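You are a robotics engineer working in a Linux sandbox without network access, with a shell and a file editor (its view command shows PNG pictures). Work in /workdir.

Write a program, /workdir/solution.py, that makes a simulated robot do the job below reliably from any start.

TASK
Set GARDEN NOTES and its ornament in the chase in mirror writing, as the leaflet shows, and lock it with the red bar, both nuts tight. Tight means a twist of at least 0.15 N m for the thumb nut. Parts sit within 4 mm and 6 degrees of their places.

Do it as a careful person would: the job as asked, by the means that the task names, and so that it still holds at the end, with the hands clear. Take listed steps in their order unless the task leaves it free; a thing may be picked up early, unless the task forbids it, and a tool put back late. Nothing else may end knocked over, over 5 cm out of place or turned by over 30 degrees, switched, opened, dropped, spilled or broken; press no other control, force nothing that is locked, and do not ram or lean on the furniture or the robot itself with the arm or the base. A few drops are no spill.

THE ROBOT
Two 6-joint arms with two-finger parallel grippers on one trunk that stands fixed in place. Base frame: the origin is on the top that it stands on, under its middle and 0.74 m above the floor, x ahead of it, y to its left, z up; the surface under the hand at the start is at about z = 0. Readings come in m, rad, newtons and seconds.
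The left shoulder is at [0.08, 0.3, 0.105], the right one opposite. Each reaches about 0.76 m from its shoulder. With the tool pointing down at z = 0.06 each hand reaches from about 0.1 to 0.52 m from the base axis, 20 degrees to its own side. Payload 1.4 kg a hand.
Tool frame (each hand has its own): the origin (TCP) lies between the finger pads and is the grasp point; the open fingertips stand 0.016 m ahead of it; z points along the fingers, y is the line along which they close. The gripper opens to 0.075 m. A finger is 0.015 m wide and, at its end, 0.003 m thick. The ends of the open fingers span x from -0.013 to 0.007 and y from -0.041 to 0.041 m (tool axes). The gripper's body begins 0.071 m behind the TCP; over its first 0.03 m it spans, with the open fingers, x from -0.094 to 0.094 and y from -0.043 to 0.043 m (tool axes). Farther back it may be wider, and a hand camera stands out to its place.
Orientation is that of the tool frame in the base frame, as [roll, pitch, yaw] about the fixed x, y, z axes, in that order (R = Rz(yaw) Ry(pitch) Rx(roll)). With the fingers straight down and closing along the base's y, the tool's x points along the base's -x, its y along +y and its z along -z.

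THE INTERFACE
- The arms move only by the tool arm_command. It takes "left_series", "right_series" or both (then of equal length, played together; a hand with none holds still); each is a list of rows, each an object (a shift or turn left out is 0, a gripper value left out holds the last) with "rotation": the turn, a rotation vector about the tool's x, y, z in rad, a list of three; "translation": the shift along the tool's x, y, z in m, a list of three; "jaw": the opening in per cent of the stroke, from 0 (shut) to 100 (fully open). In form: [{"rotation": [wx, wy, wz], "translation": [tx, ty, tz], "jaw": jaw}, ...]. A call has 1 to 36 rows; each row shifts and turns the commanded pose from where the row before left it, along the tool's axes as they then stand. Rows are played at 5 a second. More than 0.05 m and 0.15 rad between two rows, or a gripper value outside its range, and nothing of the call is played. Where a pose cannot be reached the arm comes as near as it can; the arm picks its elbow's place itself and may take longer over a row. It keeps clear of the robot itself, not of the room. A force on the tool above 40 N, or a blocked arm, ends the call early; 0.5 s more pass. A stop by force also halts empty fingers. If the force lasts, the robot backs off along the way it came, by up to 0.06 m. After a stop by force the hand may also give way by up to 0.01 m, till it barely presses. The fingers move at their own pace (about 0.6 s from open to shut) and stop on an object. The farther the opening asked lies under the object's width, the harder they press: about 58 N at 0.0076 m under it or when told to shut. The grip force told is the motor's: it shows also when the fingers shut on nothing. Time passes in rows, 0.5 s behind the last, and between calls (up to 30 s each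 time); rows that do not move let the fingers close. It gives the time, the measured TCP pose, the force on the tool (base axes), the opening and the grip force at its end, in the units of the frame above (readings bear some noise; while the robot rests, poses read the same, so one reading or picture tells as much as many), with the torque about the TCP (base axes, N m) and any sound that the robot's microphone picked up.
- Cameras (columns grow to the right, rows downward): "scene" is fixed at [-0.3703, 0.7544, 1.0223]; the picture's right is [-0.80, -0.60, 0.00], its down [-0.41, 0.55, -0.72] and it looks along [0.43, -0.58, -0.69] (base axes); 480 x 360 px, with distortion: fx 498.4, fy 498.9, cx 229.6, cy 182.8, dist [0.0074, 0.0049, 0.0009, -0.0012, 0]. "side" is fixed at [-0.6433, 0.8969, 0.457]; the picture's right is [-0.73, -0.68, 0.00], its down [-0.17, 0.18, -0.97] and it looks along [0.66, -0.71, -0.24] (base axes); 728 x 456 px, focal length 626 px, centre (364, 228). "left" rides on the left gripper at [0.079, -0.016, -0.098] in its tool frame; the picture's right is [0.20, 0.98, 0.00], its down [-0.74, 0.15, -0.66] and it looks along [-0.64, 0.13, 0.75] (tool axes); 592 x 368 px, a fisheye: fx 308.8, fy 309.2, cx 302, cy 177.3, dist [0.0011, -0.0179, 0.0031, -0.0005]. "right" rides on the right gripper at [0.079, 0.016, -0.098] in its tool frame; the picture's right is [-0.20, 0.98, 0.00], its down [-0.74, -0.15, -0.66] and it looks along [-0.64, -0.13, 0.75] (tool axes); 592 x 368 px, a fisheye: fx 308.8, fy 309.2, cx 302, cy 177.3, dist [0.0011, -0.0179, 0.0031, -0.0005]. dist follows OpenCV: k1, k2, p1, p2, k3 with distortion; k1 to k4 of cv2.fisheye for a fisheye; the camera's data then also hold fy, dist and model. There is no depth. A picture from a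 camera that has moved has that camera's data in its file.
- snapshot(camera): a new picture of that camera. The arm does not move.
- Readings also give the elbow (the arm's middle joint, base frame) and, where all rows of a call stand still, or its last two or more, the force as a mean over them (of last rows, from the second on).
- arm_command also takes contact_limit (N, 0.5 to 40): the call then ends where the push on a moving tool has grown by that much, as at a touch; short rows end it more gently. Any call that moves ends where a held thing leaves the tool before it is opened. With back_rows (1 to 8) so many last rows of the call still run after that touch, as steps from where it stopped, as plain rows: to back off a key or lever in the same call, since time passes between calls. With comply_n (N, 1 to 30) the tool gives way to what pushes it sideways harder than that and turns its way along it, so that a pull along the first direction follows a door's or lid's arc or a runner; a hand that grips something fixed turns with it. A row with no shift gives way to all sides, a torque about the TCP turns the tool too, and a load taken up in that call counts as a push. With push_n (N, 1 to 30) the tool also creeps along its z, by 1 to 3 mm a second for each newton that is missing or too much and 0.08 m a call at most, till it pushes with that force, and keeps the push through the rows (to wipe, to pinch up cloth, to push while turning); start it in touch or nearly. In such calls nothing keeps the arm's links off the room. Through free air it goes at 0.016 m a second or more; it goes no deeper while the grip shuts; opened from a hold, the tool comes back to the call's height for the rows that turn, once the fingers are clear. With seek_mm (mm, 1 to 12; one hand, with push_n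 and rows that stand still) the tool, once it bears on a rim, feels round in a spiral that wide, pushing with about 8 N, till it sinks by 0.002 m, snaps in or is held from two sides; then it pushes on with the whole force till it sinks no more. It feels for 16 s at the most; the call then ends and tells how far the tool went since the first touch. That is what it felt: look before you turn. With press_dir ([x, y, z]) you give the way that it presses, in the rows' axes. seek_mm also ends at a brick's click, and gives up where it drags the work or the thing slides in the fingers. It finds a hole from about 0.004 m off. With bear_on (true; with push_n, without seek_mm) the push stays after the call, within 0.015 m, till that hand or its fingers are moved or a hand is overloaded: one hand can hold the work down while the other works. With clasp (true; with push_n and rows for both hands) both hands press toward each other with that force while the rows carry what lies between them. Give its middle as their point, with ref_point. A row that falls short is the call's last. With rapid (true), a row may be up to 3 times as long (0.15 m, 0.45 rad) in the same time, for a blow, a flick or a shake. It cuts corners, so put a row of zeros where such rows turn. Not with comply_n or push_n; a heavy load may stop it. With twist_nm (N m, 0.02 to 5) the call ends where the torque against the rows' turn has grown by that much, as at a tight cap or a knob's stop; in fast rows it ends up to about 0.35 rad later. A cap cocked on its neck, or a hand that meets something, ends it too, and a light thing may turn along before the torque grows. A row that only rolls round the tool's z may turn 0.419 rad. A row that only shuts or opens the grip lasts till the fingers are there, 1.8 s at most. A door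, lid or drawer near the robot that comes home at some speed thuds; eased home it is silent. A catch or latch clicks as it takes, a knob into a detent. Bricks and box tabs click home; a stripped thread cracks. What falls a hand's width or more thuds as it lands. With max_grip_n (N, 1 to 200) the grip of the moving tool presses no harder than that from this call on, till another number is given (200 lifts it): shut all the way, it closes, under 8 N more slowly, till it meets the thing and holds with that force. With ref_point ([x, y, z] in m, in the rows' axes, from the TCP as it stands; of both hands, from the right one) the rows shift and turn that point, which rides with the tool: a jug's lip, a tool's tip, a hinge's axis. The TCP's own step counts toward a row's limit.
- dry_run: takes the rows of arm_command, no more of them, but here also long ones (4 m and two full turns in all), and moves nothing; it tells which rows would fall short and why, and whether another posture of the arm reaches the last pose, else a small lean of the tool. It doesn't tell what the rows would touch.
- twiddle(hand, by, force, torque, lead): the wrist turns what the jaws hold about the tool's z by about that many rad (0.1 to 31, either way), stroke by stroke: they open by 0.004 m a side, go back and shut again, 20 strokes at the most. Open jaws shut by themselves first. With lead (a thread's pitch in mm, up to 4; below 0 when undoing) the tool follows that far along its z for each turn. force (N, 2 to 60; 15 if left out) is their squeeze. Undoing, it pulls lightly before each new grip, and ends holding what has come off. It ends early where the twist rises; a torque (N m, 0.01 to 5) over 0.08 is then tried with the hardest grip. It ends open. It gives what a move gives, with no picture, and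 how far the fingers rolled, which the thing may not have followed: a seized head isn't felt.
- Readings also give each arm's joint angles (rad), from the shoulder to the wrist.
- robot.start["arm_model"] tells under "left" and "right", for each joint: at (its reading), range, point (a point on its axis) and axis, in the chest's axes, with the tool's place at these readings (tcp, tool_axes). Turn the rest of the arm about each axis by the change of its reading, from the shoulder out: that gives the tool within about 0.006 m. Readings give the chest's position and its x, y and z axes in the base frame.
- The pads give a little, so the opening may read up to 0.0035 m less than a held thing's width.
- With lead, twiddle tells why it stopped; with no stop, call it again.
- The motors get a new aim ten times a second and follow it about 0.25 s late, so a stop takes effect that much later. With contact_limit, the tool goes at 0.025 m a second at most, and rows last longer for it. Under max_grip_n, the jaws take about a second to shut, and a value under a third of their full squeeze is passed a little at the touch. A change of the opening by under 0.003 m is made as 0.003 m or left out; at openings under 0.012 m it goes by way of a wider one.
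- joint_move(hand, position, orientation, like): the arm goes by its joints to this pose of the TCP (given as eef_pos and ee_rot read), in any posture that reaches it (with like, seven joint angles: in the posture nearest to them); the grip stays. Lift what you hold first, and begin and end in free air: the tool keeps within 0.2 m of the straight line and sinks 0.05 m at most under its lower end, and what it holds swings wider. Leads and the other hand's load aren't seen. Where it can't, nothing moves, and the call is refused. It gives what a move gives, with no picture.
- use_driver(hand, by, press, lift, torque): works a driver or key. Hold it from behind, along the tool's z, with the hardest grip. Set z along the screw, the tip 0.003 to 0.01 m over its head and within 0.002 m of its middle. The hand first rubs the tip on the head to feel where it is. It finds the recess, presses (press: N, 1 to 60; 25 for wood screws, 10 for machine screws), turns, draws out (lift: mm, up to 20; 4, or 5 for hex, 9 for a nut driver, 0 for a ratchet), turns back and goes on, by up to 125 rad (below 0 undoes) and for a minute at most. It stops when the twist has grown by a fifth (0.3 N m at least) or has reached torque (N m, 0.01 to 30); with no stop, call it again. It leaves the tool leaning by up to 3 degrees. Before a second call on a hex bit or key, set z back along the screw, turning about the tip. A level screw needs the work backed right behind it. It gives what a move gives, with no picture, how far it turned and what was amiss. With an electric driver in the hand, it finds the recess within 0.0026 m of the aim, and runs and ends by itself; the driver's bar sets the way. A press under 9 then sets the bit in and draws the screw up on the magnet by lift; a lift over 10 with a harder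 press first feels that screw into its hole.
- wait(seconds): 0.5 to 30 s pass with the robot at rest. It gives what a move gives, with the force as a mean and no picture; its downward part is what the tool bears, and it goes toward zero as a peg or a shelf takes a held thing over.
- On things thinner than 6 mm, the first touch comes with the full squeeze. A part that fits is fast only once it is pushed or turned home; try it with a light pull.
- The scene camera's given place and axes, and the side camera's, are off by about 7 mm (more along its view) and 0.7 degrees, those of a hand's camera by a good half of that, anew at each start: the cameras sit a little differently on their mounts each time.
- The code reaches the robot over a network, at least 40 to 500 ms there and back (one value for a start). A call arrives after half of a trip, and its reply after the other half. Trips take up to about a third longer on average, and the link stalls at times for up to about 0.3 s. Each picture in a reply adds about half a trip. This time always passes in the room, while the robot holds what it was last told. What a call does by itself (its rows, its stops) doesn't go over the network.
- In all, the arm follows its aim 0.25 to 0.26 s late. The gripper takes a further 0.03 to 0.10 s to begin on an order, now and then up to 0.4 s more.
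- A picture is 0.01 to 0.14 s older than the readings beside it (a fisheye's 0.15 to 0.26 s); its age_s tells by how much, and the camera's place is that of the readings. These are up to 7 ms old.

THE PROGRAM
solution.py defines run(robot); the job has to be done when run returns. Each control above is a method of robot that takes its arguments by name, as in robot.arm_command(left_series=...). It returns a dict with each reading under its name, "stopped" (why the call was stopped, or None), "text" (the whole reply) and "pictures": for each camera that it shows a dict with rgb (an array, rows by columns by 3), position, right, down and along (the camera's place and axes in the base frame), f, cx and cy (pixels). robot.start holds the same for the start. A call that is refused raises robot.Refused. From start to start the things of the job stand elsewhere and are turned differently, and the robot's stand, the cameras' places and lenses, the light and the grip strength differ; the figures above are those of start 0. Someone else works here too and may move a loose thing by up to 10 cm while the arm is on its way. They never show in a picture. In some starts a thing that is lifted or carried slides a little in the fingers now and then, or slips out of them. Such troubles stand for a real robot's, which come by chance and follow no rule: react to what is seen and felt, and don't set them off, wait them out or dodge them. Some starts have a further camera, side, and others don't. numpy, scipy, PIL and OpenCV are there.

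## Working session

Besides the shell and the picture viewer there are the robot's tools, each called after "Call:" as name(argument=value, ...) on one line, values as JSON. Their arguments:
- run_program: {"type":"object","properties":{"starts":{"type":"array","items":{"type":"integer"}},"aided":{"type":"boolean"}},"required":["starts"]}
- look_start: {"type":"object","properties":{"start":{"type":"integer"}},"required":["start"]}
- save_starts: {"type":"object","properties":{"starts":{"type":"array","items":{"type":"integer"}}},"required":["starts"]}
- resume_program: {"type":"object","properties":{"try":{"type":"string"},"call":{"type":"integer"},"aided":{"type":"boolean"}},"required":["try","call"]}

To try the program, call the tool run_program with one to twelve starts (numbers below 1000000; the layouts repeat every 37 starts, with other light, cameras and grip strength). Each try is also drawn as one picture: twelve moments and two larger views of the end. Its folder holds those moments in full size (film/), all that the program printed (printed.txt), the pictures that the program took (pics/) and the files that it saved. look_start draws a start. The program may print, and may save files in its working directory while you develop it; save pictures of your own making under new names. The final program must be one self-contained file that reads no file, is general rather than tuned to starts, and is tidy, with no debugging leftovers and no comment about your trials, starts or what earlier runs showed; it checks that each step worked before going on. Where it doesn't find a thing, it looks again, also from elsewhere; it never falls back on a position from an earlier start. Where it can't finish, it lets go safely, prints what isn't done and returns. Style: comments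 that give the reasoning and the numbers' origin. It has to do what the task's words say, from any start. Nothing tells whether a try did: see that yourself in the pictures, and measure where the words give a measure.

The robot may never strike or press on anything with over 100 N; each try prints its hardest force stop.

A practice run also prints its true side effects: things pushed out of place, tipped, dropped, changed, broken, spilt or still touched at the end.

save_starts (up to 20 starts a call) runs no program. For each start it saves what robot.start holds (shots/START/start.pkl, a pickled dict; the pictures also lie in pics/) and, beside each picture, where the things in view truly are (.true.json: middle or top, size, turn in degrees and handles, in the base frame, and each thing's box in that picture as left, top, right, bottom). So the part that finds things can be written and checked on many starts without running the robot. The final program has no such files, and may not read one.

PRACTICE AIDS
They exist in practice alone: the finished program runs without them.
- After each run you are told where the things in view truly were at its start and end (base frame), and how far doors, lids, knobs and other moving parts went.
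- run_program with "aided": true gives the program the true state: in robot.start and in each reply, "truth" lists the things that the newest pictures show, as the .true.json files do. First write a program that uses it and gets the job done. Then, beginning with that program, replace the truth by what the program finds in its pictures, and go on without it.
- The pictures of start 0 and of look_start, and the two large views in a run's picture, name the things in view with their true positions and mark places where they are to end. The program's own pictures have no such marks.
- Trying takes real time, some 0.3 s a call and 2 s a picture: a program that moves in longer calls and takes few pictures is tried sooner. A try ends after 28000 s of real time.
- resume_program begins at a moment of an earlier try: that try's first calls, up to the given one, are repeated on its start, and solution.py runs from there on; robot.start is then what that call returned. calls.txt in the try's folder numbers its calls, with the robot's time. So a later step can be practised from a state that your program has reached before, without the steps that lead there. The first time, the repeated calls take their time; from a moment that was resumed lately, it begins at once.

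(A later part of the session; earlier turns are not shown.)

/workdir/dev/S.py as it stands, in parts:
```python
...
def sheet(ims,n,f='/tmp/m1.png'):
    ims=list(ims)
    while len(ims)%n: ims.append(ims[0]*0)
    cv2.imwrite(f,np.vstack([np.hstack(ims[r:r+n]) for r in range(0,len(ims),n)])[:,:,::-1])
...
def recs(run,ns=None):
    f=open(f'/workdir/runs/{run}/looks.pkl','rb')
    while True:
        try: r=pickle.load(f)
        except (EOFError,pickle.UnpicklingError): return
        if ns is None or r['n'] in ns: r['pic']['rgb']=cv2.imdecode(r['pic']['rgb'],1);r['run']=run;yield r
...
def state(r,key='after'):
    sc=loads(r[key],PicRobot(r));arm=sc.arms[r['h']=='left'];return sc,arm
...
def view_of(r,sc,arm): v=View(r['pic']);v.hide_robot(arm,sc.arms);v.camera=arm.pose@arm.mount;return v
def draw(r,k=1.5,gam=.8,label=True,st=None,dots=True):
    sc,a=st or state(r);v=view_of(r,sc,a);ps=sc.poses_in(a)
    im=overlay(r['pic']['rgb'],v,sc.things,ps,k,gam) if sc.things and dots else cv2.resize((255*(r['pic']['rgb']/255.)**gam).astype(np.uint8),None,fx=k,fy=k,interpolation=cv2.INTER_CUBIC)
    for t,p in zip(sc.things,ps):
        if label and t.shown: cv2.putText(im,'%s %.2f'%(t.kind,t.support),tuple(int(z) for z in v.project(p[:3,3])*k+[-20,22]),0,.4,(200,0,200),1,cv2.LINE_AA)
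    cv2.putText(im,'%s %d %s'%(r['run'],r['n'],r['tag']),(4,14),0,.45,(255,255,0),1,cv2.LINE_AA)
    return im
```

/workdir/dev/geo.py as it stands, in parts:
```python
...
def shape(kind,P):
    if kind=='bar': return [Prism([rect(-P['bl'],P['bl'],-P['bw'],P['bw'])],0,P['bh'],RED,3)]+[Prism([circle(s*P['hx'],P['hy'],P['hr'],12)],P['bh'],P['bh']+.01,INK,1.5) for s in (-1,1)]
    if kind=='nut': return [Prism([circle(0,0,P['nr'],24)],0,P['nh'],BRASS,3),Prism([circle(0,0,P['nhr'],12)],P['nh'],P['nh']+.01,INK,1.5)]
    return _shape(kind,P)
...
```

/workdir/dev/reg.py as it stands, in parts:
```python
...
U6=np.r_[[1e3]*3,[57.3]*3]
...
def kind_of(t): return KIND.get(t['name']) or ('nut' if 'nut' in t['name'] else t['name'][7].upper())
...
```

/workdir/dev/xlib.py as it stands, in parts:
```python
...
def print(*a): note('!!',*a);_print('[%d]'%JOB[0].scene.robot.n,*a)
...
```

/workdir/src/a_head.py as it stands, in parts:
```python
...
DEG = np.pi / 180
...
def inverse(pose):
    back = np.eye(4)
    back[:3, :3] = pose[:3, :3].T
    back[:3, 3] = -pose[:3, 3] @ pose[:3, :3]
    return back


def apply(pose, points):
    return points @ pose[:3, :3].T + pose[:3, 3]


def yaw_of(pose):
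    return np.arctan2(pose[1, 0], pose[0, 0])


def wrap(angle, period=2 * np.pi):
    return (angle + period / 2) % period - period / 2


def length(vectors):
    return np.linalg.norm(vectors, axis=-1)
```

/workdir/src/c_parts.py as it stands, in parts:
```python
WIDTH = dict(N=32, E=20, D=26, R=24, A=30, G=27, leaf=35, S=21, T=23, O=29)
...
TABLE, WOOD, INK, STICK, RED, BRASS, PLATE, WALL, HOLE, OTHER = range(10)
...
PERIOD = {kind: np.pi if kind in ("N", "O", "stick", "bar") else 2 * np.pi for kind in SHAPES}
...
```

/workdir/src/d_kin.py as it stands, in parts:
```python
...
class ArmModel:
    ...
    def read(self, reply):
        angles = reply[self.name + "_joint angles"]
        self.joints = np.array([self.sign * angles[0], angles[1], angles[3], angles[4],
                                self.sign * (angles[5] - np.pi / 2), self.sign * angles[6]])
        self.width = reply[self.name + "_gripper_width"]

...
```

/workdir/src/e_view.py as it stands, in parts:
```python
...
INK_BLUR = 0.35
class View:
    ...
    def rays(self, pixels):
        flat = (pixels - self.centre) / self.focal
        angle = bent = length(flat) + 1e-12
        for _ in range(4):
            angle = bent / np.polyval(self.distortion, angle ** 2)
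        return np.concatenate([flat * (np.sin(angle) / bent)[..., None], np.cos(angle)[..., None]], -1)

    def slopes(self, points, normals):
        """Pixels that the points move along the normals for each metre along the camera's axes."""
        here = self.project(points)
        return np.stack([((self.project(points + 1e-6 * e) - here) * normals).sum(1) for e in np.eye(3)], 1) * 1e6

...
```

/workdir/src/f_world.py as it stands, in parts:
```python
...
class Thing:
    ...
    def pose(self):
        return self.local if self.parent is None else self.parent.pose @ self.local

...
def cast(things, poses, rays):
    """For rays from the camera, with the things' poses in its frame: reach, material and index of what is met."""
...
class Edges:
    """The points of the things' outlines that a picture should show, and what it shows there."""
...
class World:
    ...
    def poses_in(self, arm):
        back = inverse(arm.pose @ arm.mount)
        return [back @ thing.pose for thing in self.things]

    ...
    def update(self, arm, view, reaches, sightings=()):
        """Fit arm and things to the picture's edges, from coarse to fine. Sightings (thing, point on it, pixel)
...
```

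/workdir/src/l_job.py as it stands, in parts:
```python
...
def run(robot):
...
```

```bash
cd /workdir; sed -n 1,200p runs/020_start0/log.txt | cut -c1-170 | awk 'NR<=12 || (NR>=36 && NR<=110)'
```

```text
1 1 r prepare.reset_aim joint_move  lag [0 0 0 0 0 0] F [0 0 0] M0.01 w75.1 
2 6 r prepare.park   lag [ 5 -4  4  6  5 -2] F [1 0 1] M-0.05 w75.1 
3 7 r prepare   lag [ 7 -3  4  3  5  0] F [1 1 2] M-0.01 w75.1 
mount right 0.95 [ 77.   16.7 -89.9]
5 9 r prepare   lag [ 3 -3  4  3  5  0] F [ 0  0 -1] M0.00 w0.0 
6 10 l prepare.reset_aim joint_move  lag [0 0 0 0 0 0] F [-1  0 -1] M-0.01 w75.1 
7 15 l prepare.park   lag [ 0 -1  2  8 -7  7] F [1 0 2] M0.00 w75.1 
8 16 l prepare   lag [ 0 -1  2  6 -7  7] F [1 0 0] M0.00 w75.1 
mount left 0.97 [ 76.7 -11.2 -94.6]
10 18 l prepare   lag [ 2 -1  2  6 -5  7] F [ 0 -1  1] M0.01 w0.0 
11 24 r survey.travel   lag [  2  -4   6   3 -13   9] F [0 1 0] M0.01 w0.0 
12 LOOK r survey 7 O+:112/0.83 leaf+:74/0.92 S+:96/0.80 N+:100/0.65 A+:82/0.70 nut+:40/0.92 chase+:264/0.95  
36 101 l survey.travel.park   lag [ -2 -11   8  -6   7 -24] F [1 0 2] M-0.02 w0.0 
37 106 r survey.travel   lag [ 4 -2  3 -8 10 -4] F [1 1 0] M0.00 w0.0 
38 LOOK r survey 18 chase:158/0.61  
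39 113 r survey.travel.park   lag [ 3 -1  4 -8 -7 26] F [1 0 1] M0.02 w0.0 
40 121 l survey.travel   lag [  3   0   3 -11  13 -21] F [ 1 -1  1] M-0.03 w0.0 
41 122 l survey.travel   lag [ 3  0  3 -6 13 -9] F [0 0 0] M0.01 w0.0 
42 LOOK l survey 18 chase:99/0.35 E:39/0.60  
43 128 l survey.travel   lag [ 7  3 -2 -4 14 -7] F [-2  0  0] M-0.03 w0.0 
44 LOOK l survey 18   
45 133 l survey.travel   lag [0 3 2 1 6 2] F [-1  0 -1] M-0.01 w0.0 
46 LOOK l survey 18 chase:126/0.79  
47 140 l survey.travel.park   lag [ 2 -4  2 -4 -7 17] F [ 0 -1  1] M0.03 w0.0 
48 145 r survey.travel   lag [ 4 -2  4 -8 14 -7] F [2 1 1] M-0.01 w0.0 
49 LOOK r survey 19 R:86/0.54 N+:109/0.83  
50 148 r survey.travel   lag [ 2  1  4  1 12 -5] F [-3 -1 -1] M0.01 w0.0 
51 LOOK r survey 19 R:79/0.49  
===== 0 stick call 51 t 148
TAKE stick right 2 -16 cost 1.7 [ 459.8 -270. ] 
52 159 r take.take.travel   lag [ 1  3  1  6  3 13] F [-3 -2 -1] M-0.02 w32.9 
53 LOOK r take.take.confirm 19   
54 162 r take.settle.shake   lag [ 2  1 -1 -2  2  7] F [-2 -1 -1] M0.00 w32.9 
55 164 r take.take.lower   lag [  1   3   3 -13   2   7] F [1 0 1] M0.03 w32.9 
56 166 r take.settle.shake   lag [ 3  1  3 -2  2  2] F [1 0 1] M-0.02 w32.9 
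57 LOOK r take.take.confirm 19   
58 168 r take.settle.shake   lag [ 2  1 -6  1  3  3] F [0 0 0] M0.01 w32.9 
59 171 r take.settle.shake   lag [ 2 -1  4  0  3  2] F [-3  0  0] M-0.02 w32.9 
60 173 r take.settle.shake   lag [ 2 -1  3 -2  4  2] F [-2 -1 -1] M-0.01 w32.9 
61 174 r fetch.take.take   lag [ 2 -1  3 -2  4  2] F [0 0 0] M-0.01 w20.0 
62 176 r take.take.rise   lag [ 5 -7  4  4  2  3] F [ 0  0 -2] M-0.03 w19.6 
63 183 r carry.travel  H[ 0.4 -5.  38.4  0.5  0.  -0.7] lag [ 3  4 -2  8 -4 -9] F [-3 -3 -1] M-0.03 w19.6 
64 LOOK r carry.follow 19 chase:87/0.92 stick*:52/0.94 held[ 0.4  0.1  0.8  0.2  0.  -0.1] 
65 186 r hover.settle.shake  H[-3.1 -7.2 32.2  0.   4.7 -0.1] lag [ 1 -1 -2  1 -2  0] F [3 0 0] M0.01 w19.6 
66 LOOK r set_stick.hover.follow 19 chase:110/0.89 E:87/0.56 stick*:62/0.97 held[ 0.3  0.1  0.9  0.3  0.1 -0.1] 
67 189 r hover.settle.shake  H[-3.4 -6.1 34.5  0.3  5.  -0. ] lag [ 2  4 -2  3 -2  2] F [1 1 0] M0.03 w19.6 
68 192 r hover.settle.shake  H[-3.4 -8.3 31.5 -0.2  4.8  0.2] lag [ 1  2 -9  3 -1  4] F [-2 -1 -1] M0.00 w19.6 
69 195 r hover.settle.shake  H[-3.2 -7.  34.3  0.   5.   0. ] lag [ 2  3 -2 -2 -1  3] F [-2 -1 -1] M0.02 w19.6 
70 196 r set_stick.lower  H[-3.2 -9.1 11.8 -0.3  4.7  0.1] lag [  0   4   4 -16  -1   2] F [0 0 0] M0.05 w19.6 
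71 199 r set_stick.shake  H[-0.3 -6.2  9.2  0.   5.9  0.1] lag [ 0 -2 -1 12 12 -1] F [2 2 0] M-0.02 w19.6 
72 203 r set_stick  H[-1.  -4.7  5.3  0.4  1.6  0.7] lag [ 4  6  1 12 21 14] F [0 1 2] M0.02 w19.6 
73 204 r set_stick  H[-1.6 -5.5  2.2  0.3  1.1  0.7] lag [ 4  8 -4  8 15 15] F [-3 -1  0] M0.05 w19.6 
74 205 r set_stick.release  T[ 4.1 -6.7 24.2] lag [ 2  1  4 -4  8  6] F [-2 -3  0] M0.00 w24.7 
75 207 r set_stick.release.rise  T[ 3.2 -4.7 59.8] lag [ 2 -5 11 -3 -1  3] F [-1 -1 -2] M0.02 w24.7 
76 LOOK r set_stick.release 19 chase:152/0.93  
77 209 r set_stick.push_home  T[  5.4 -24.4  45.9] lag [ 4 -3 -1 -7  5 12] F [3 2 0] M0.01 w0.0 
78 211 r set_stick.push_home.lower  T[  5.  -24.2  24.5] lag [ 3  5  1 -9  5 11] F [ 0 -1  1] M0.04 w0.0 
79 213 r set_stick.push_home  T[  3.4 -12.   23.5] lag [ 0  8 -8 -3 11 -7] F [-4 -2  0] M0.00 w0.0 
80 215 r set_stick.push_home.shake  T[  5.3 -12.   22.2] lag [  2   1  -1 -14   7  -7] F [-2  0  1] M-0.02 w0.0 
81 217 r set_stick.push_home  T[  5.7 -19.2  20.8] lag [  4  -6   4 -11   4   6] F [3 1 0] M-0.03 w0.0 
82 218 r set_stick.push_home.rise  T[  4.2 -17.2  64.7] lag [ 2 -2 -1 10  1  2] F [-1  0 -2] M-0.03 w0.0 
83 LOOK r set_stick.push_home 19 chase:132/0.93  
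DONE 0 stick [-0.   0.1 -0.1  0.   0.  -0.1] 74/0.96
===== 1 N call 83 t 218
TAKE N left 0 -16 cost 1.6 [119.5  -7.7] 
84 225 r take.travel.park   lag [-22   3   2  13  -1  -5] F [1 0 2] M0.05 w0.0 
85 230 l take.take.travel   lag [ 6 11 -7 -8  9 11] F [-1  2 -1] M0.06 w45.5 
86 LOOK l take.take.confirm 19   
87 233 l take.settle.shake   lag [ 2  0  3 -3  2  5] F [-1 -1  0] M-0.02 w45.5 
88 234 l take.take.lower   lag [  4   8   2 -13   2   8] F [0 1 1] M0.02 w45.5 
89 237 l take.settle.shake   lag [ 2  5 -1 -1  2  3] F [0 2 0] M0.03 w45.5 
90 LOOK l take.take.confirm 19 nut:28/0.58  
91 239 l take.settle.shake   lag [ 2  3 -1 -3  0 -1] F [0 1 0] M0.01 w45.5 
92 241 l fetch.take.take   lag [ 2  5 -1 -3  0  0] F [0 0 2] M0.03 w32.8 
93 242 l take.take.rise   lag [ 5  0 -3  5  1  0] F [ 1  0 -1] M-0.01 w32.8 
94 246 l carry.travel  H[ 5.4  0.2 38.3  0.5 -0.6 -0.5] lag [ -4   5  -3   9  -4 -12] F [-3  3 -1] M0.00 w32.8 
95 LOOK l carry.follow 18 chase:186/0.69 stick:53/0.58 N*:75/0.73 held[ 0.7 -0.3  1.2  0.1 -0.9 -0.2] LOST N
96 249 l hover.settle.shake  H[ 4.8 -3.8 25.5 -0.2 -0.  -0.3] lag [ 1  2 -7  2 -2 -5] F [ 1 -1  0] M-0.03 w32.8 
97 LOOK l set_block.hover.follow 18 chase:219/0.53 stick:51/0.45 N*:78/0.76 held[ 0.7 -0.4  1.4  0.1 -1.2 -0.1] 
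98 251 l set_block.lower  H[ 3.9 -4.5  4.9 -0.4 -0.2 -0.2] lag [ -3   6   2 -14  -9  -8] F [-1  1  0] M-0.05 w32.8 
99 252 l set_block  H[-1.1  0.8  0.9 -0.6 -0.2  0.5] lag [ 2 -5  5 -3 -8 10] F [ 1 -2  0] M0.02 w32.8 
100 255 l set_block.shake  H[-1.5  1.8  0.3 -0.1 -0.5  0.1] lag [  0   3 -11  13  -9   1] F [ 2 -2  1] M0.04 w32.8 
101 256 l set_block  H[ 0.3  0.5  0.  -0.2 -0.5 -0.1] lag [ -1   1   3  -3 -10  -3] F [-3  2  0] M-0.04 w32.8 
102 257 l set_block.release  T[-4.6  0.8 32.3] lag [-1  1  1 -3 -9 -3] F [ 0 -1  1] M-0.01 w45.7 
103 258 l set_block.release.rise  T[-5.2  1.7 64.4] lag [ -2  -1 -10  10   0  -3] F [ 0  0 -1] M0.04 w45.7 
104 LOOK l set_block.release 18 chase:227/0.58 stick:81/0.27  
DONE 1 N [ 0.2  0.   0.1 -0.  -0.1  0.2] 111/0.78
```

View /workdir/runs/020_start30/film.png

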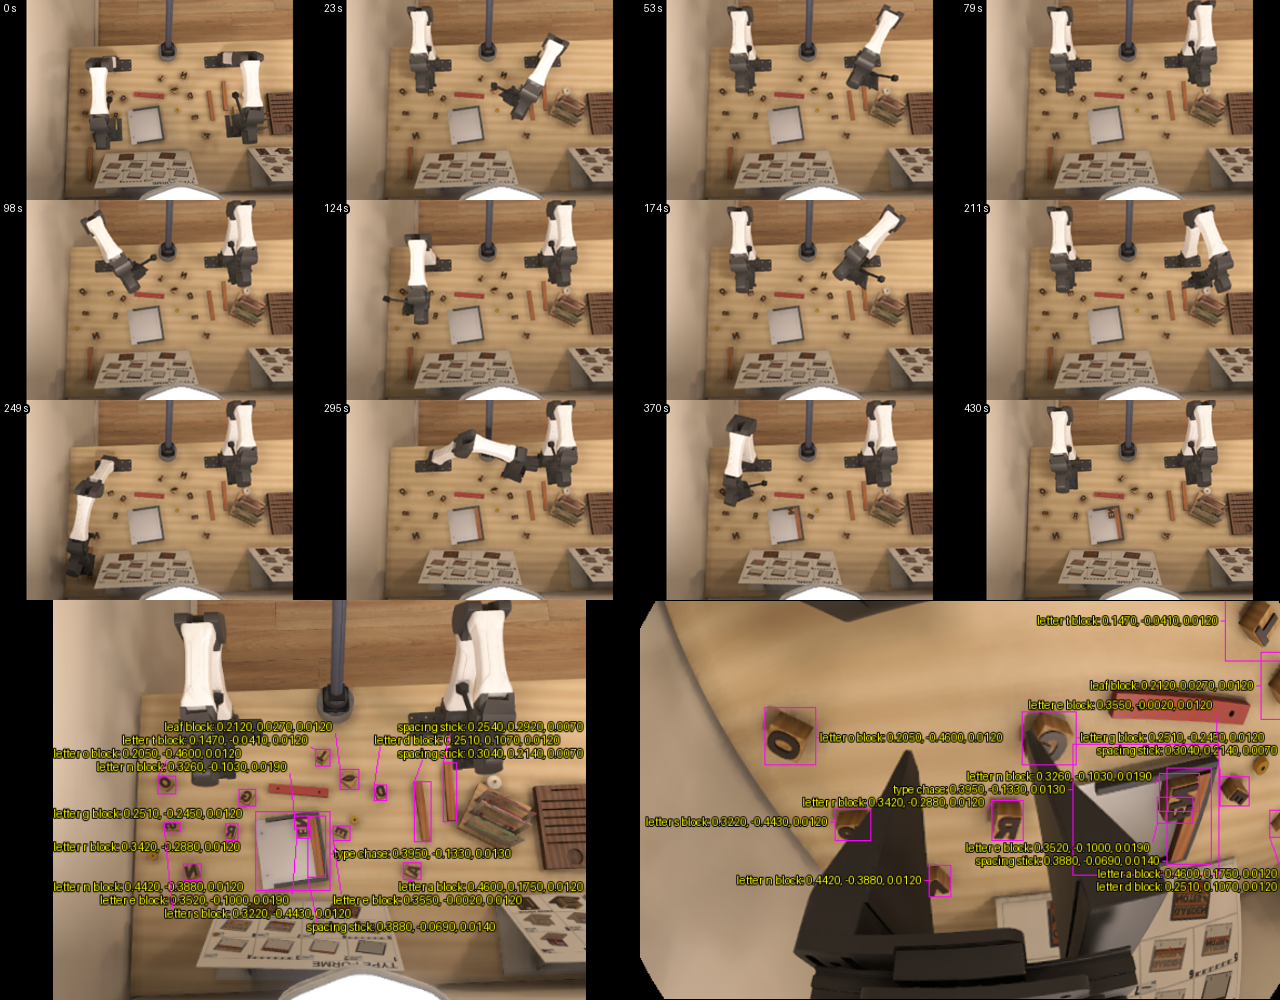

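```bash
cd /workdir; ls -l --time-style=full-iso runs/020_start*/ck*.pkl runs/020_start*/log.txt runs/020_start*/film.png | awk '{print $7,$9}' | cut -c1-8,19-; ls runs/020_start30/film; grep -n "" runs/020_start30/log.txt | sed -n '58,100p' | cut -d: -f2- | cut -c1-150
```

```text
04:11:54 runs/020_start0/ck00.pkl
04:14:03 runs/020_start0/ck01.pkl
04:15:56 runs/020_start0/ck02.pkl
00:00:00 runs/020_start0/film.png
04:20:43 runs/020_start0/log.txt
04:13:53 runs/020_start30/ck00.pkl
04:17:25 runs/020_start30/ck01.pkl
04:18:55 runs/020_start30/ck02.pkl
00:00:00 runs/020_start30/film.png
04:22:53 runs/020_start30/log.txt
04:14:05 runs/020_start5/ck00.pkl
04:16:31 runs/020_start5/ck01.pkl
04:18:31 runs/020_start5/ck02.pkl
00:00:00 runs/020_start5/film.png
04:20:36 runs/020_start5/log.txt
00_0s.png
01_23s.png
02_53s.png
03_79s.png
04_98s.png
05_124s.png
06_174s.png
07_211s.png
08_249s.png
09_295s.png
10_370s.png
11_430s.png
58 180 l survey.travel   lag [  3   0   2  -8 -10   9] F [ 0  0 -1] M0.02 w0.0 
59 LOOK l survey 18 chase:318/0.69  
60 187 l survey.travel.park   lag [  2   3   2 -10   9 -17] F [ 1 -1  2] M-0.06 w0.0 
61 194 r survey.travel   lag [-4 -2  2 -6 14 -9] F [1 0 0] M-0.04 w0.0 
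62 LOOK r survey 18   
63 199 r survey.travel   lag [-5  4 -6  4 12  5] F [-2 -1 -1] M0.00 w0.0 
64 LOOK r survey 18 chase:180/0.79  
65 205 r survey.travel.park   lag [-7 -4  4 -3 -7 17] F [1 1 1] M0.00 w0.0 
66 211 l survey.travel   lag [ -3  -5   3 -10  16 -14] F [2 1 1] M-0.01 w0.0 
67 LOOK l survey 19 stick+:122/0.91  
68 214 l survey.travel   lag [ 4  3 -3  4 16  3] F [-3 -1 -1] M-0.03 w0.0 
69 LOOK l survey 19   
===== 0 stick call 69 t 214
TAKE stick left 0 -24 cost 3.5 [305.3 212.9] 
70 223 l take.take.travel   lag [  0  -4   3 -11  -5  11] F [ 1 -1  1] M0.04 w33.0 
71 LOOK l take.take.confirm 19 chase:49/0.74  
72 226 l take.settle.shake   lag [ 0  6 -2 -4  0  3] F [ 0 -1  0] M-0.02 w33.0 
73 227 l take.take.lower   lag [ -1   7   2 -17  -1   4] F [0 0 0] M0.02 w33.0 
74 229 l take.settle.shake   lag [ 2  2  0 -6 -1  0] F [ 2 -1  1] M0.05 w33.0 
75 LOOK l take.take.confirm 19 stick:84/0.58 chase:34/0.73 stick:81/0.41  
!! stick: the stick is not where it was
76 232 l free_hand.rise   lag [-2  2 -6  8  0  0] F [ 0  1 -2] M0.00 w33.0 
TAKE stick right 0 -24 cost 3.7 [ 581.4 -421.2] 
77 235 l take.travel.park   lag [ 3 -1 -1 14 12 17] F [-1  0 -1] M0.04 w33.0 
78 239 r take.take.travel   lag [ -3  14 -22  19 -11  -4] F [-4  1 -2] M-0.04 w33.0 
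79 LOOK r take.take.confirm 18   
80 242 r take.settle.shake   lag [-4  1 -9  0 -7 -3] F [3 0 0] M0.01 w33.0 
81 244 r take.settle.shake   lag [ -4   1 -16   5  -7   1] F [0 0 0] M-0.01 w33.0 
82 247 r take.settle.shake   lag [-1 -1 -1  4 -5  1] F [-4  0 -1] M-0.02 w33.0 
83 249 r take.settle.shake   lag [-2  1 -5  4 -6  0] F [-1  0  0] M0.01 w33.0 
84 250 r take.take.lower   lag [-4  5 -7 -4 -6 -1] F [1 0 1] M0.01 w33.0 
85 253 r take.settle.shake   lag [-2  3 -7  6 -3  1] F [1 0 0] M0.02 w33.0 
86 LOOK r take.take.confirm 18   
87 254 r fetch.take.take   lag [-2  3 -7  6 -3  1] F [1 0 0] M0.04 w19.8 
88 256 r take.take.rise   lag [-4  1 -7 11 -3  0] F [-4  1 -2] M-0.04 w19.8 
89 261 r carry.travel  H[-0.5 -4.1 37.3  0.4  0.   0.2] lag [-5  1 -5  8  3 -2] F [-3 -2  0] M0.02 w19.8 
90 LOOK r carry.follow 18 chase:131/0.80 stick*:49/0.96 held[ 0.3  0.2 -0.6  0.1  0.1  0.1] 
91 264 r hover.settle.shake  H[-3.6 -6.3 33.6 -0.   4.9 -0. ] lag [-3  0 -3  4 -5 -1] F [-1 -1  0] M0.04 w19.8 
92 LOOK r set_stick.hover.follow 18 chase:136/0.84 stick*:49/0.96 held[ 0.4  0.2 -0.5  0.1  0.   0.1] 
93 267 r hover.settle.shake  H[-5.4 -7.9 31.5 -0.3  5.3 -0.1] lag [-2 -1 -8  3 -6 -2] F [0 2 1] M0.00 w19.8 
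94 269 r hover.settle.shake  H[-4.5 -6.6 33.6  0.1  5.1  0.1] lag [-2  1 -4  1 -2 -1] F [-1  1  0] M-0.01 w19.8 
95 271 r set_stick.lower  H[-5.8 -7.1 11.1 -0.1  5.3  0.1] lag [-3  4 -2 -8 -1  0] F [0 0 1] M-0.05 w19.8 
96 273 r set_stick.shake  H[ 1.8 -5.8  9.7  0.   5.4  0.2] lag [-5  1 -3 -5  1 -1] F [0 0 0] M0.01 w19.8 
```

```bash
cd /workdir; python3 - <<'EOF'
import cv2,numpy as np,glob
fs=sorted(glob.glob('runs/020_start30/film/*.png'));ims=[cv2.imread(f) for f in fs];print(ims[0].shape)
h,w=ims[0].shape[:2]
c=[cv2.resize(im[int(h*.25):int(h*.8),int(w*.6):],None,fx=1.25,fy=1.25,interpolation=cv2.INTER_CUBIC) for im in (ims[0],ims[1],ims[2],ims[3],ims[5],ims[6],ims[7],ims[8])]
cv2.imwrite('/tmp/m1.png',np.vstack([np.hstack(c[:4]),np.hstack(c[4:])]))
EOF
```

```text
(400, 640, 3)
```

View /tmp/m1.png

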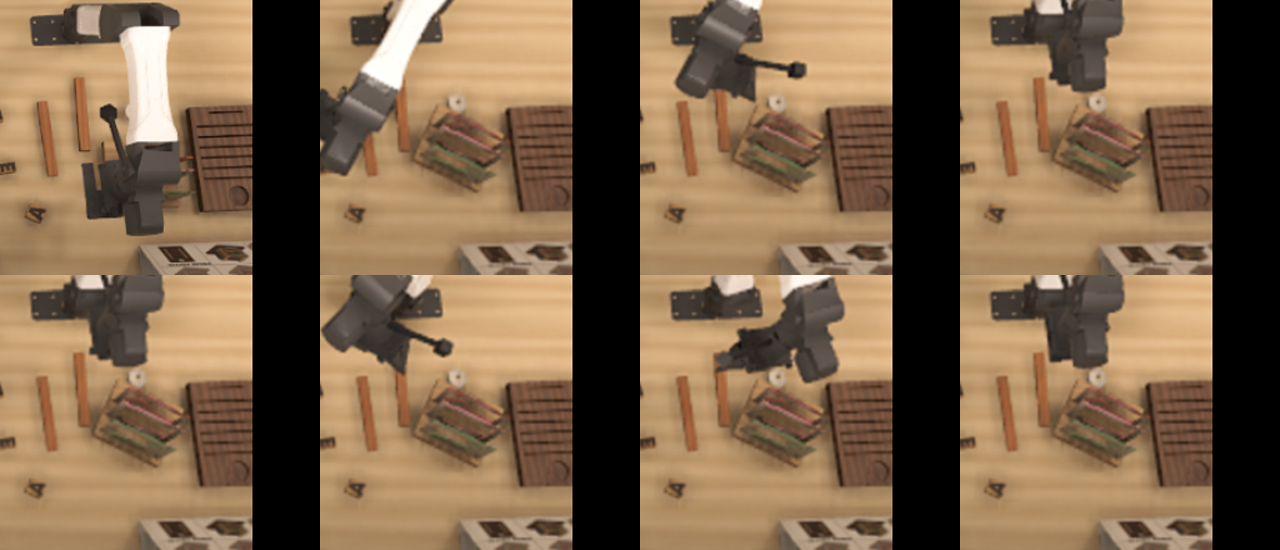

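```bash
cd /workdir; cat > /tmp/a.py <<'EOF'
exec(open('/workdir/dev/S.py').read())
ims=[draw(r,1.25) for r in recs('020_start30',[71,75])]+[draw(r,1.25) for r in recs('020_start0',[95,104])]
sheet(ims,2)
EOF
python3 /tmp/a.py
```

```text
(no output)
```

View /tmp/m1.png

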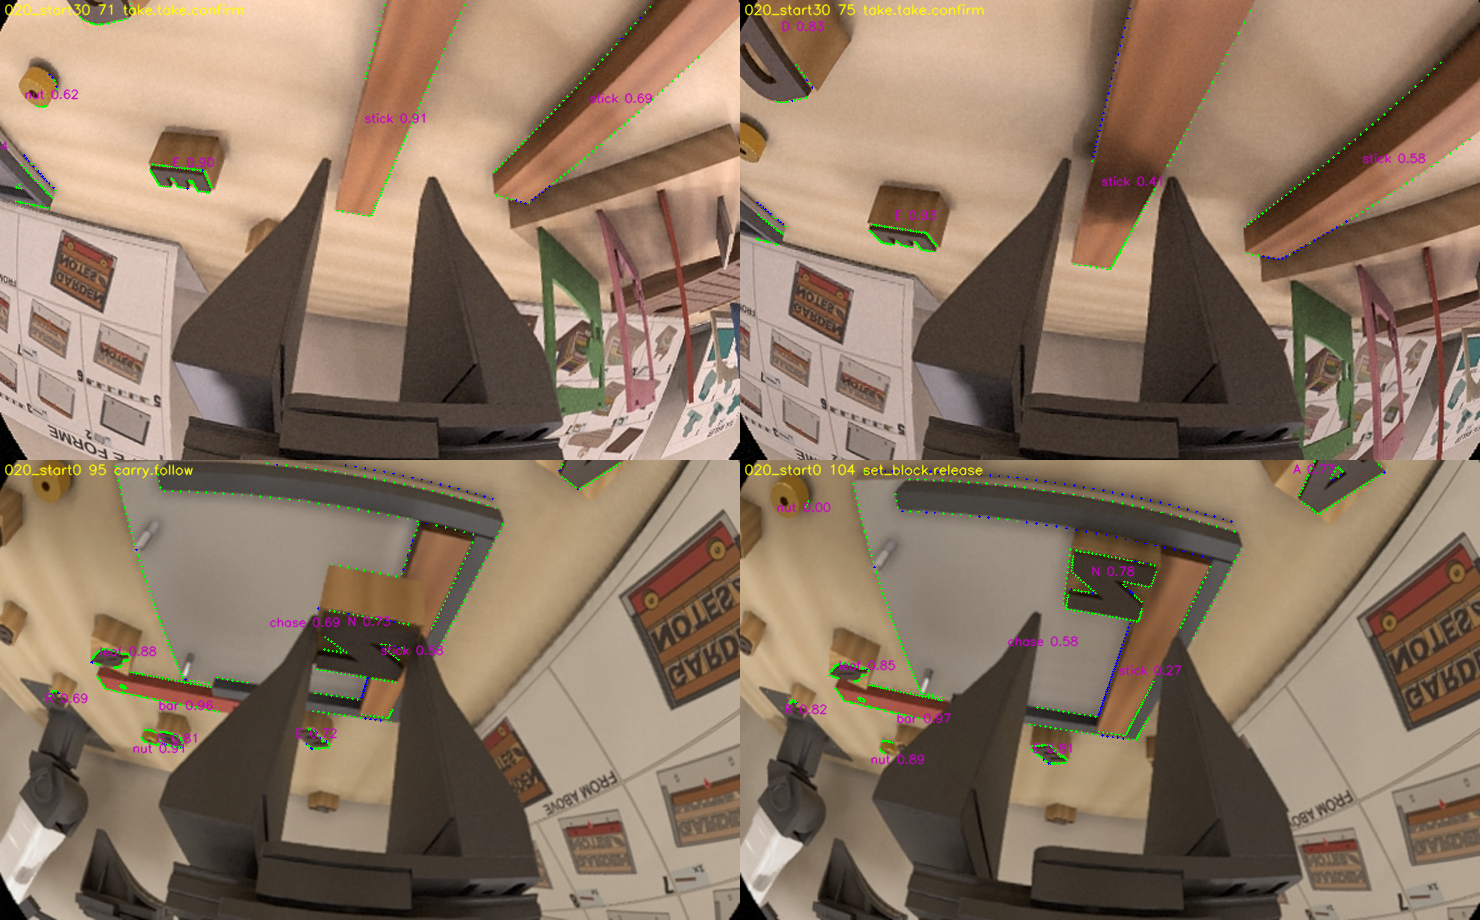

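```bash
cd /workdir; cat > dev/resid.py <<'EOF'
# resid.py run... : edge residuals (mm, + = true edge farther out) by kind / prism / side / top|foot / outside material
exec(open('/workdir/dev/S.py').read())
import collections
NAMES='TABLE WOOD INK STICK RED BRASS PLATE WALL HOLE OTHER'.split()
D=collections.defaultdict(list)
for run_ in sys.argv[1:]:
  for r in recs(run_):
    sc,arm=state(r);v=view_of(r,sc,arm);ps=sc.poses_in(arm)
    if not sc.things: continue
    e=Edges(v,sc.things,ps,4,INK_BLUR-arm.errors[arm.BLUR])
    if not len(e.owner): continue
    _,out,_=cast(sc.things,ps,v.rays(e.pixels+1.5*e.normals));_,ins,_=cast(sc.things,ps,v.rays(e.pixels-1.5*e.normals))
    for i in np.unique(e.owner):
        t=sc.things[i]
        if t.support<.25: continue
        k=np.flatnonzero((e.owner==i)&(length(e.points)<.19));loc=apply(inverse(ps[i]),e.points[k])*1e3;G=collections.defaultdict(list)
        for j,p in zip(k,loc):
            if ins[j]==INK: continue
            kind='block' if t.kind in WIDTH else t.kind;q=e.quarter[j]
            side='' if kind in('block','nut') or ins[j]==HOLE else ('x' if q%2==0 else 'y')+('%.0f'%(abs(p[0]) if q%2==0 else p[1] if kind=='chase' else abs(p[1])))
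            sl=e.slopes[j]@ps[i][:3,:3]
            G[kind,NAMES[ins[j]],side,'z%.0f'%p[2],NAMES[out[j]]].append((e.offsets[j]/length(sl[:2])*1e3,e.offsets[j],e.steepness[j],sl[2]/length(sl[:2])))
        for key,g in G.items():
            if len(g)>=5: D[key].append(np.median(g,0))
for key in sorted(D):
    a=np.array(D[key])
    if len(a)>=4:
        w=a[:,2]>.03;c=np.polyfit(a[w,3],a[w,0],1) if w.sum()>5 and np.ptp(a[w,3])>.3 else (np.nan,np.nan)
        print('%-36s n%3d mm %5.2f sd %.2f px %5.2f steep %.3f (p10 %.3f) | dz %5.2f dr %5.2f'%(' '.join(key),len(a),np.median(a[:,0]),a[:,0].std(),np.median(a[:,1]),np.median(a[:,2]),np.percentile(a[:,2],10),*c))
EOF
python3 dev/resid.py 020_start0 020_start5 020_start30
```

```text
bar HOLE  z10 RED                    n  5 mm  0.22 sd 0.16 px  0.55 steep 0.653 (p10 0.551) | dz   nan dr   nan
bar RED x80 z10 TABLE                n  5 mm  0.01 sd 0.16 px  0.03 steep 0.204 (p10 0.162) | dz   nan dr   nan
bar RED y12 z0 TABLE                 n  4 mm -0.24 sd 0.36 px -0.38 steep 0.109 (p10 0.076) | dz   nan dr   nan
bar RED y12 z10 TABLE                n  7 mm -0.02 sd 0.08 px -0.04 steep 0.167 (p10 0.142) | dz  0.26 dr -0.07
block WOOD  z0 PLATE                 n 14 mm -0.04 sd 0.16 px -0.08 steep 0.342 (p10 0.158) | dz  0.42 dr  0.14
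block WOOD  z20 PLATE                n  8 mm  0.14 sd 0.11 px  0.27 steep 0.252 (p10 0.202) | dz   nan dr   nan
chase PLATE x91 z0 TABLE             n 15 mm  1.17 sd 1.70 px  1.90 steep 0.075 (p10 0.050) | dz -5.39 dr -2.09
chase WALL x81 z17 PLATE             n 18 mm -0.44 sd 0.32 px -0.73 steep 0.279 (p10 0.220) | dz -0.88 dr -0.08
chase WALL x81 z17 STICK             n 10 mm  1.32 sd 1.03 px  2.46 steep 0.520 (p10 0.429) | dz -3.97 dr  2.45
chase WALL x81 z17 WOOD              n  6 mm -0.72 sd 0.13 px -1.19 steep 0.378 (p10 0.364) | dz -0.22 dr -0.62
chase WALL x91 z8 PLATE              n 14 mm -0.18 sd 0.15 px -0.30 steep 0.405 (p10 0.153) | dz -0.01 dr -0.26
chase WALL x91 z8 TABLE              n  4 mm -0.41 sd 0.26 px -0.70 steep 0.249 (p10 0.217) | dz   nan dr   nan
chase WALL y75 z8 PLATE              n  5 mm -0.07 sd 0.06 px -0.15 steep 0.131 (p10 0.114) | dz   nan dr   nan
chase WALL y85 z17 TABLE             n 29 mm -0.00 sd 0.15 px -0.00 steep 0.243 (p10 0.191) | dz  0.17 dr -0.06
nut BRASS  z12 TABLE                 n  6 mm  0.04 sd 0.25 px  0.09 steep 0.281 (p10 0.231) | dz -0.39 dr  0.33
nut HOLE  z12 BRASS                  n  4 mm  0.08 sd 0.73 px  0.17 steep 0.850 (p10 0.487) | dz   nan dr   nan
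stick STICK y10 z-0 PLATE            n  6 mm -0.02 sd 0.19 px -0.06 steep 0.335 (p10 0.263) | dz   nan dr   nan
stick STICK y10 z0 PLATE             n 15 mm -0.07 sd 0.17 px -0.12 steep 0.230 (p10 0.152) | dz   nan dr   nan
stick STICK y10 z0 TABLE             n  9 mm -0.06 sd 0.28 px -0.14 steep 0.245 (p10 0.191) | dz  0.05 dr -0.18
stick STICK y10 z13 PLATE            n  6 mm -0.04 sd 0.15 px -0.10 steep 0.431 (p10 0.367) | dz -1.10 dr  0.25
stick STICK y10 z13 TABLE            n 14 mm -0.02 sd 0.11 px -0.04 steep 0.255 (p10 0.219) | dz -0.23 dr  0.09
stick STICK y10 z13 WALL             n 18 mm -0.06 sd 0.12 px -0.10 steep 0.558 (p10 0.511) | dz -0.80 dr  0.23
stick STICK y11 z0 PLATE             n  9 mm -0.19 sd 0.12 px -0.34 steep 0.310 (p10 0.228) | dz   nan dr   nan
stick STICK y11 z0 TABLE             n  5 mm -0.29 sd 0.26 px -0.38 steep 0.256 (p10 0.233) | dz   nan dr   nan
stick STICK y11 z13 PLATE            n  5 mm  0.01 sd 0.05 px  0.03 steep 0.410 (p10 0.376) | dz   nan dr   nan
stick STICK y11 z13 TABLE            n 12 mm -0.04 sd 0.11 px -0.07 steep 0.260 (p10 0.211) | dz -0.24 dr  0.05
stick STICK y11 z13 WALL             n 17 mm -0.01 sd 0.10 px -0.02 steep 0.565 (p10 0.526) | dz -0.53 dr  0.15
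```

```bash
cd /workdir; sed -n '111,150p' runs/020_start0/log.txt | cut -c1-200; cat runs/020_start0/texts.txt | cut -c1-400 | head -3;  grep -h "LOST\|DONE" runs/020_start*/log.txt | cut -c1-170
```

```text
===== 2 E call 104 t 258
TAKE E right 2 -16 cost 1.0 [ 400.7 -157.8] 
105 266 l take.travel.park   lag [  6  -1   2  15  -7 -17] F [0 0 0] M-0.05 w45.7 
106 269 r take.take.travel   lag [ 1  0 -1 -6 -9 -6] F [-2 -2 -1] M-0.03 w46.3 
107 LOOK r take.take.confirm 18 O:86/0.54 chase:162/0.58 T:59/0.55  
108 272 r take.settle.shake   lag [ 0  3  1 -8 -7 -2] F [1 0 1] M0.00 w46.3 
109 273 r take.take.lower   lag [  1   5   3 -15  -8  -3] F [ 0 -1  1] M0.02 w46.3 
110 276 r take.settle.shake   lag [ 1  1  1 -8 -3  3] F [1 0 0] M0.04 w46.3 
111 LOOK r take.take.confirm 18 O:61/0.40 chase:142/0.56 E:86/0.42  
!! E: the E is not where it was
112 278 r free_hand.rise   lag [ 1 -1 -2  8 -3  0] F [0 0 0] M-0.03 w46.3 
TAKE E left 2 0 cost 3.8 [272.8 227.9] spot[280. 220.]
113 282 r take.travel.park   lag [ 8 -6  8 14  0 15] F [0 0 0] M-0.05 w46.3 
114 286 l take.take.travel   lag [-4  4 -1 -7  4  7] F [-2  0 -1] M0.03 w45.7 
115 LOOK l take.take.confirm 17 leaf:18/0.07 chase:71/0.64  
116 289 l take.settle.shake   lag [-2 -2  0  0  0 -3] F [1 0 1] M0.00 w45.7 
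117 290 l take.take.lower   lag [ -4   0   5 -10   0  -3] F [ 1 -1  1] M0.00 w45.7 
118 292 l take.settle.shake   lag [-2  0  1 -2  0 -3] F [-2  1 -1] M0.01 w45.7 
119 LOOK l take.take.confirm 17 chase:12/0.59  
120 295 l take.settle.shake   lag [-1  3  2 -5  0 -2] F [-1  1  0] M0.02 w45.7 
121 296 l fetch.take.take   lag [-1  3  2 -5  0 -2] F [1 0 1] M0.00 w32.9 
122 298 l take.take.rise   lag [-2  2 -2  1  0 -3] F [ 0  0 -1] M0.00 w32.9 
123 301 l put_down.carry.travel   lag [-4 -2  5  1 -2  5] F [ 2 -1  1] M0.01 w0.0 STOP stopped in row 12 (left hand): the held thing left the tool; the commanded pose is now the measured one
124 302 l carry.travel.reset_aim joint_move  lag [0 0 0 0 0 0] F [0 0 0] M-0.01 w0.0 
!! E: the E has slipped
125 303 l free_hand   lag [-2 -1  0  0  0  0] F [ 1 -1 -1] M-0.03 w14.0 
126 306 l find.survey.travel   lag [ -1   5  -5   6 -10   7] F [ 0  2 -1] M0.00 w0.0 
127 LOOK l fetch.find.survey 18 chase:215/0.87 stick:108/0.36 E+:69/0.88 E+:89/0.91  
128 313 l survey.travel.park   lag [ -3  -9   4   1   5 -19] F [1 0 1] M-0.01 w0.0 
129 318 r find.survey.travel   lag [-1 -9  9 -6 -8 15] F [2 0 1] M0.01 w0.0 
130 LOOK r fetch.find.survey 18 chase:53/0.52 R:92/0.57  
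TAKE E right 2 -8 cost 1.6 [ 402.2 -156.5] 
131 325 r take.take.travel   lag [ 1 -9  8 -6 -8  0] F [2 2 0] M-0.03 w45.5 
132 LOOK r take.take.confirm 18 O:86/0.57 chase:150/0.55 T:42/0.58  
133 328 r take.settle.shake   lag [ 1 -2  4 -2 -7  7] F [2 1 0] M-0.01 w45.5 
134 330 r take.take.lower   lag [ 3  6  6 -8 -5  7] F [-1  0  1] M0.00 w45.5 
135 332 r take.settle.shake   lag [ 1 -3  6 -1 -7  5] F [-1 -1  0] M0.02 w45.5 
136 LOOK r take.take.confirm 18 O:56/0.44 chase:131/0.48 N:95/0.50 E:88/0.59  
137 335 r take.settle.shake   lag [ 0 -4  6  0 -5  8] F [ 0  1 -1] M-0.02 w45.5 
138 337 r take.settle.shake   lag [-1 -6 13 -3 -3  7] F [-1 -1 -1] M0.02 w45.5 
123 time: 301.2
left_eef_pos: [0.2788, 0.212, 0.0754]
left_ee_rot: [-3.138, 0.028, 1.034]
14 LOOK r survey 10 chase:180/0.96 G+:108/0.89 E+:91/0.89 N+:98/0.58 bar+:111/0.93  LOST N
21 LOOK l survey 14 E+:93/0.88 T+:72/0.86 stick+:122/0.96  LOST A
23 LOOK l survey 16 chase:142/0.19 D+:105/0.93 A+:87/0.92 nut+:40/0.97  LOST N
DONE 0 stick [-0.   0.1 -0.1  0.   0.  -0.1] 74/0.96
95 LOOK l carry.follow 18 chase:186/0.69 stick:53/0.58 N*:75/0.73 held[ 0.7 -0.3  1.2  0.1 -0.9 -0.2] LOST N
DONE 1 N [ 0.2  0.   0.1 -0.  -0.1  0.2] 111/0.78
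DONE 2 E [ 0.6 -0.   0.  -0.   0.1 -0.2] 109/0.82
DONE 0 stick [-0.6  0.3  0.1 -0.   0.   0. ] 90/0.92
DONE 1 N [ 0.2 -0.4  0.  -0.  -0.   0.3] 114/0.84
144 LOOK l fetch.put_down.release 18 chase:224/0.58 E+:89/0.83  LOST E
DONE 2 E [ 0.2 -0.1 -0.   0.   0.  -0.4] 93/0.77
29 LOOK l survey 18 chase:145/0.90 leaf+:75/0.88  LOST leaf
47 LOOK l survey 18 chase:163/0.68 G:24/0.55 A+:86/0.71  LOST A
59 LOOK l survey 17   LOST nut
DONE 0 stick [-0.   0.1 -0.1  0.  -0.  -0. ] 77/0.94
DONE 1 N [-0.1 -0.3  0.  -0.   0.   0.3] 106/0.86
DONE 2 E [ 0.5  0.   0.  -0.   0.  -0.1] 99/0.79
```

```bash
cd /workdir; cat > /tmp/a.py <<'EOF'
exec(open('/workdir/dev/S.py').read())
R=list(recs('020_start0',[111,127,136,95]))
ims=[draw(r,1.25) for r in R if r['n']!=95]
r=R[0];sc,arm=state(r,'before');sc.update(arm,view_of(r,sc,arm),(6,4,2));ims.append(draw(r,1.25,st=(sc,arm)))
sheet(ims,2)
for r in R:
    sc,arm=state(r);print(r['n'],arm.errors[arm.SLACK]*U6,arm.errors[arm.OFFSET]/DEG,arm.errors[arm.FOOT]*U6,arm.errors[arm.TOOL]*U6,arm.errors[arm.BLUR],r['pic']['age_s'])
    T=r['truth'];print('  ',' '.join('%s%s'%(t.kind,np.r_[(t.pose[:2,3]-x['centre'][:2])*1e3,t.pose[2,3]*1e3,wrap(yaw_of(t.pose)-x['yaw']*DEG,PERIOD[t.kind])/DEG].round()) for t in sc.things for x in T if kind_of(x)==t.kind and length(t.pose[:2,3]-x['centre'][:2])<.04))
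EOF
python3 /tmp/a.py
```

```text
95 [-0.2  0.3 -0.1  0.1  0.2  0.1] [ 0.   0.5  0.4 -0.2 -1.3 -1.3] [ 1.9  3.7 -0.3 -0.3 -1.   0. ] [-0.6  0.2 -0.   0.1 -0.  -0. ] -0.21184238098609684 0.215
   O[4. 5. 0. 0.] leaf[ 3.  4. -0. -0.] S[   3.    3.   -0. -178.] chase[ 3.  5. -0.  0.] G[ 3.  3.  0. -0.] E[4. 5. 0. 1.] R[ 3.  4.  0. -1.] E[1. 5. 0. 0.] T[ 2.  5. -0.  0.] stick[ 3.  4. -0.  0.] D[2. 3. 0. 1.] A[3. 5. 0. 1.] stick[ 1.  5. -0. -0.] stick[4. 7. 7. 0.] N[ 3.  5. 46. -0.]
111 [-0.6  0.  -0.1  0.1  0.2  0.2] [-0.4 -0.   0.1  3.4 -1.8  2.2] [20.3  1.2 -1.9 -0.4 -0.7 -0. ] [-0.2  0.2 -0.1  0.1  0.1  0. ] -0.3009292301184386 0.187
   O[4. 6. 0. 0.] leaf[ 3.  5. -0. -0.] S[   3.    4.   -0. -178.] chase[ 4.  6. -0.  0.] G[4. 4. 0. 0.] E[4. 7. 0. 1.] R[ 4.  4.  0. -1.] E[2. 6. 0. 0.] T[ 2.  6. -0.  0.] stick[ 3.  5. -0.  0.] D[3. 4. 0. 1.] A[3. 7. 0. 1.] stick[ 1.  6. -0.  0.] stick[5. 7. 7. 0.] N[4. 6. 7. 0.]
127 [-0.1  0.7 -0.8  0.  -0.1 -0.1] [ 0.1  0.3  0.2 -0.4 -1.4 -1.3] [ 2.6  3.9 -0.1 -0.3 -1.   0. ] [-0.9  0.2 -0.5  0.1 -0.1 -0. ] -0.2046448429917017 0.243
   O[ 5.  6. -0.  0.] leaf[ 4.  5. -0. -0.] S[   4.    4.   -0. -177.] chase[ 4.  6. -0.  0.] G[4. 4. 0. 0.] R[ 5.  5.  0. -1.] T[3. 7. 0. 0.] stick[ 3.  5. -0.  0.] D[ 3.  5. -0.  1.] A[3. 8. 0. 1.] stick[ 1.  7. -0.  0.] stick[5. 7. 7. 1.] N[4. 6. 7. 1.] E[ 6.  6. -0.  0.] E[ 2.  6. -0.  1.]
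136 [-0.4  0.8  0.   0.1 -0.  -0.1] [-0.4  0.  -0.   3.4 -1.8  2.2] [20.7  1.3 -1.8 -0.5 -0.7 -0. ] [-0.2  0.2 -0.2  0.1  0.1  0. ] -0.2906309330624833 0.178
   O[ 5.  6. -0.  1.] leaf[ 4.  5.  0. -0.] S[   4.    4.   -0. -177.] chase[ 4.  6. -0.  0.] G[ 4.  4.  0. -0.] R[ 5.  5.  0. -1.] T[3. 7. 0. 0.] stick[ 3.  5. -0.  0.] D[ 3.  5. -0.  1.] A[3. 8. 0. 2.] stick[ 2.  7. -0.  0.] stick[6. 7. 7. 1.] N[4. 6. 7. 1.] E[5. 7. 0. 0.] E[ 3.  6. -0.  1.]
```

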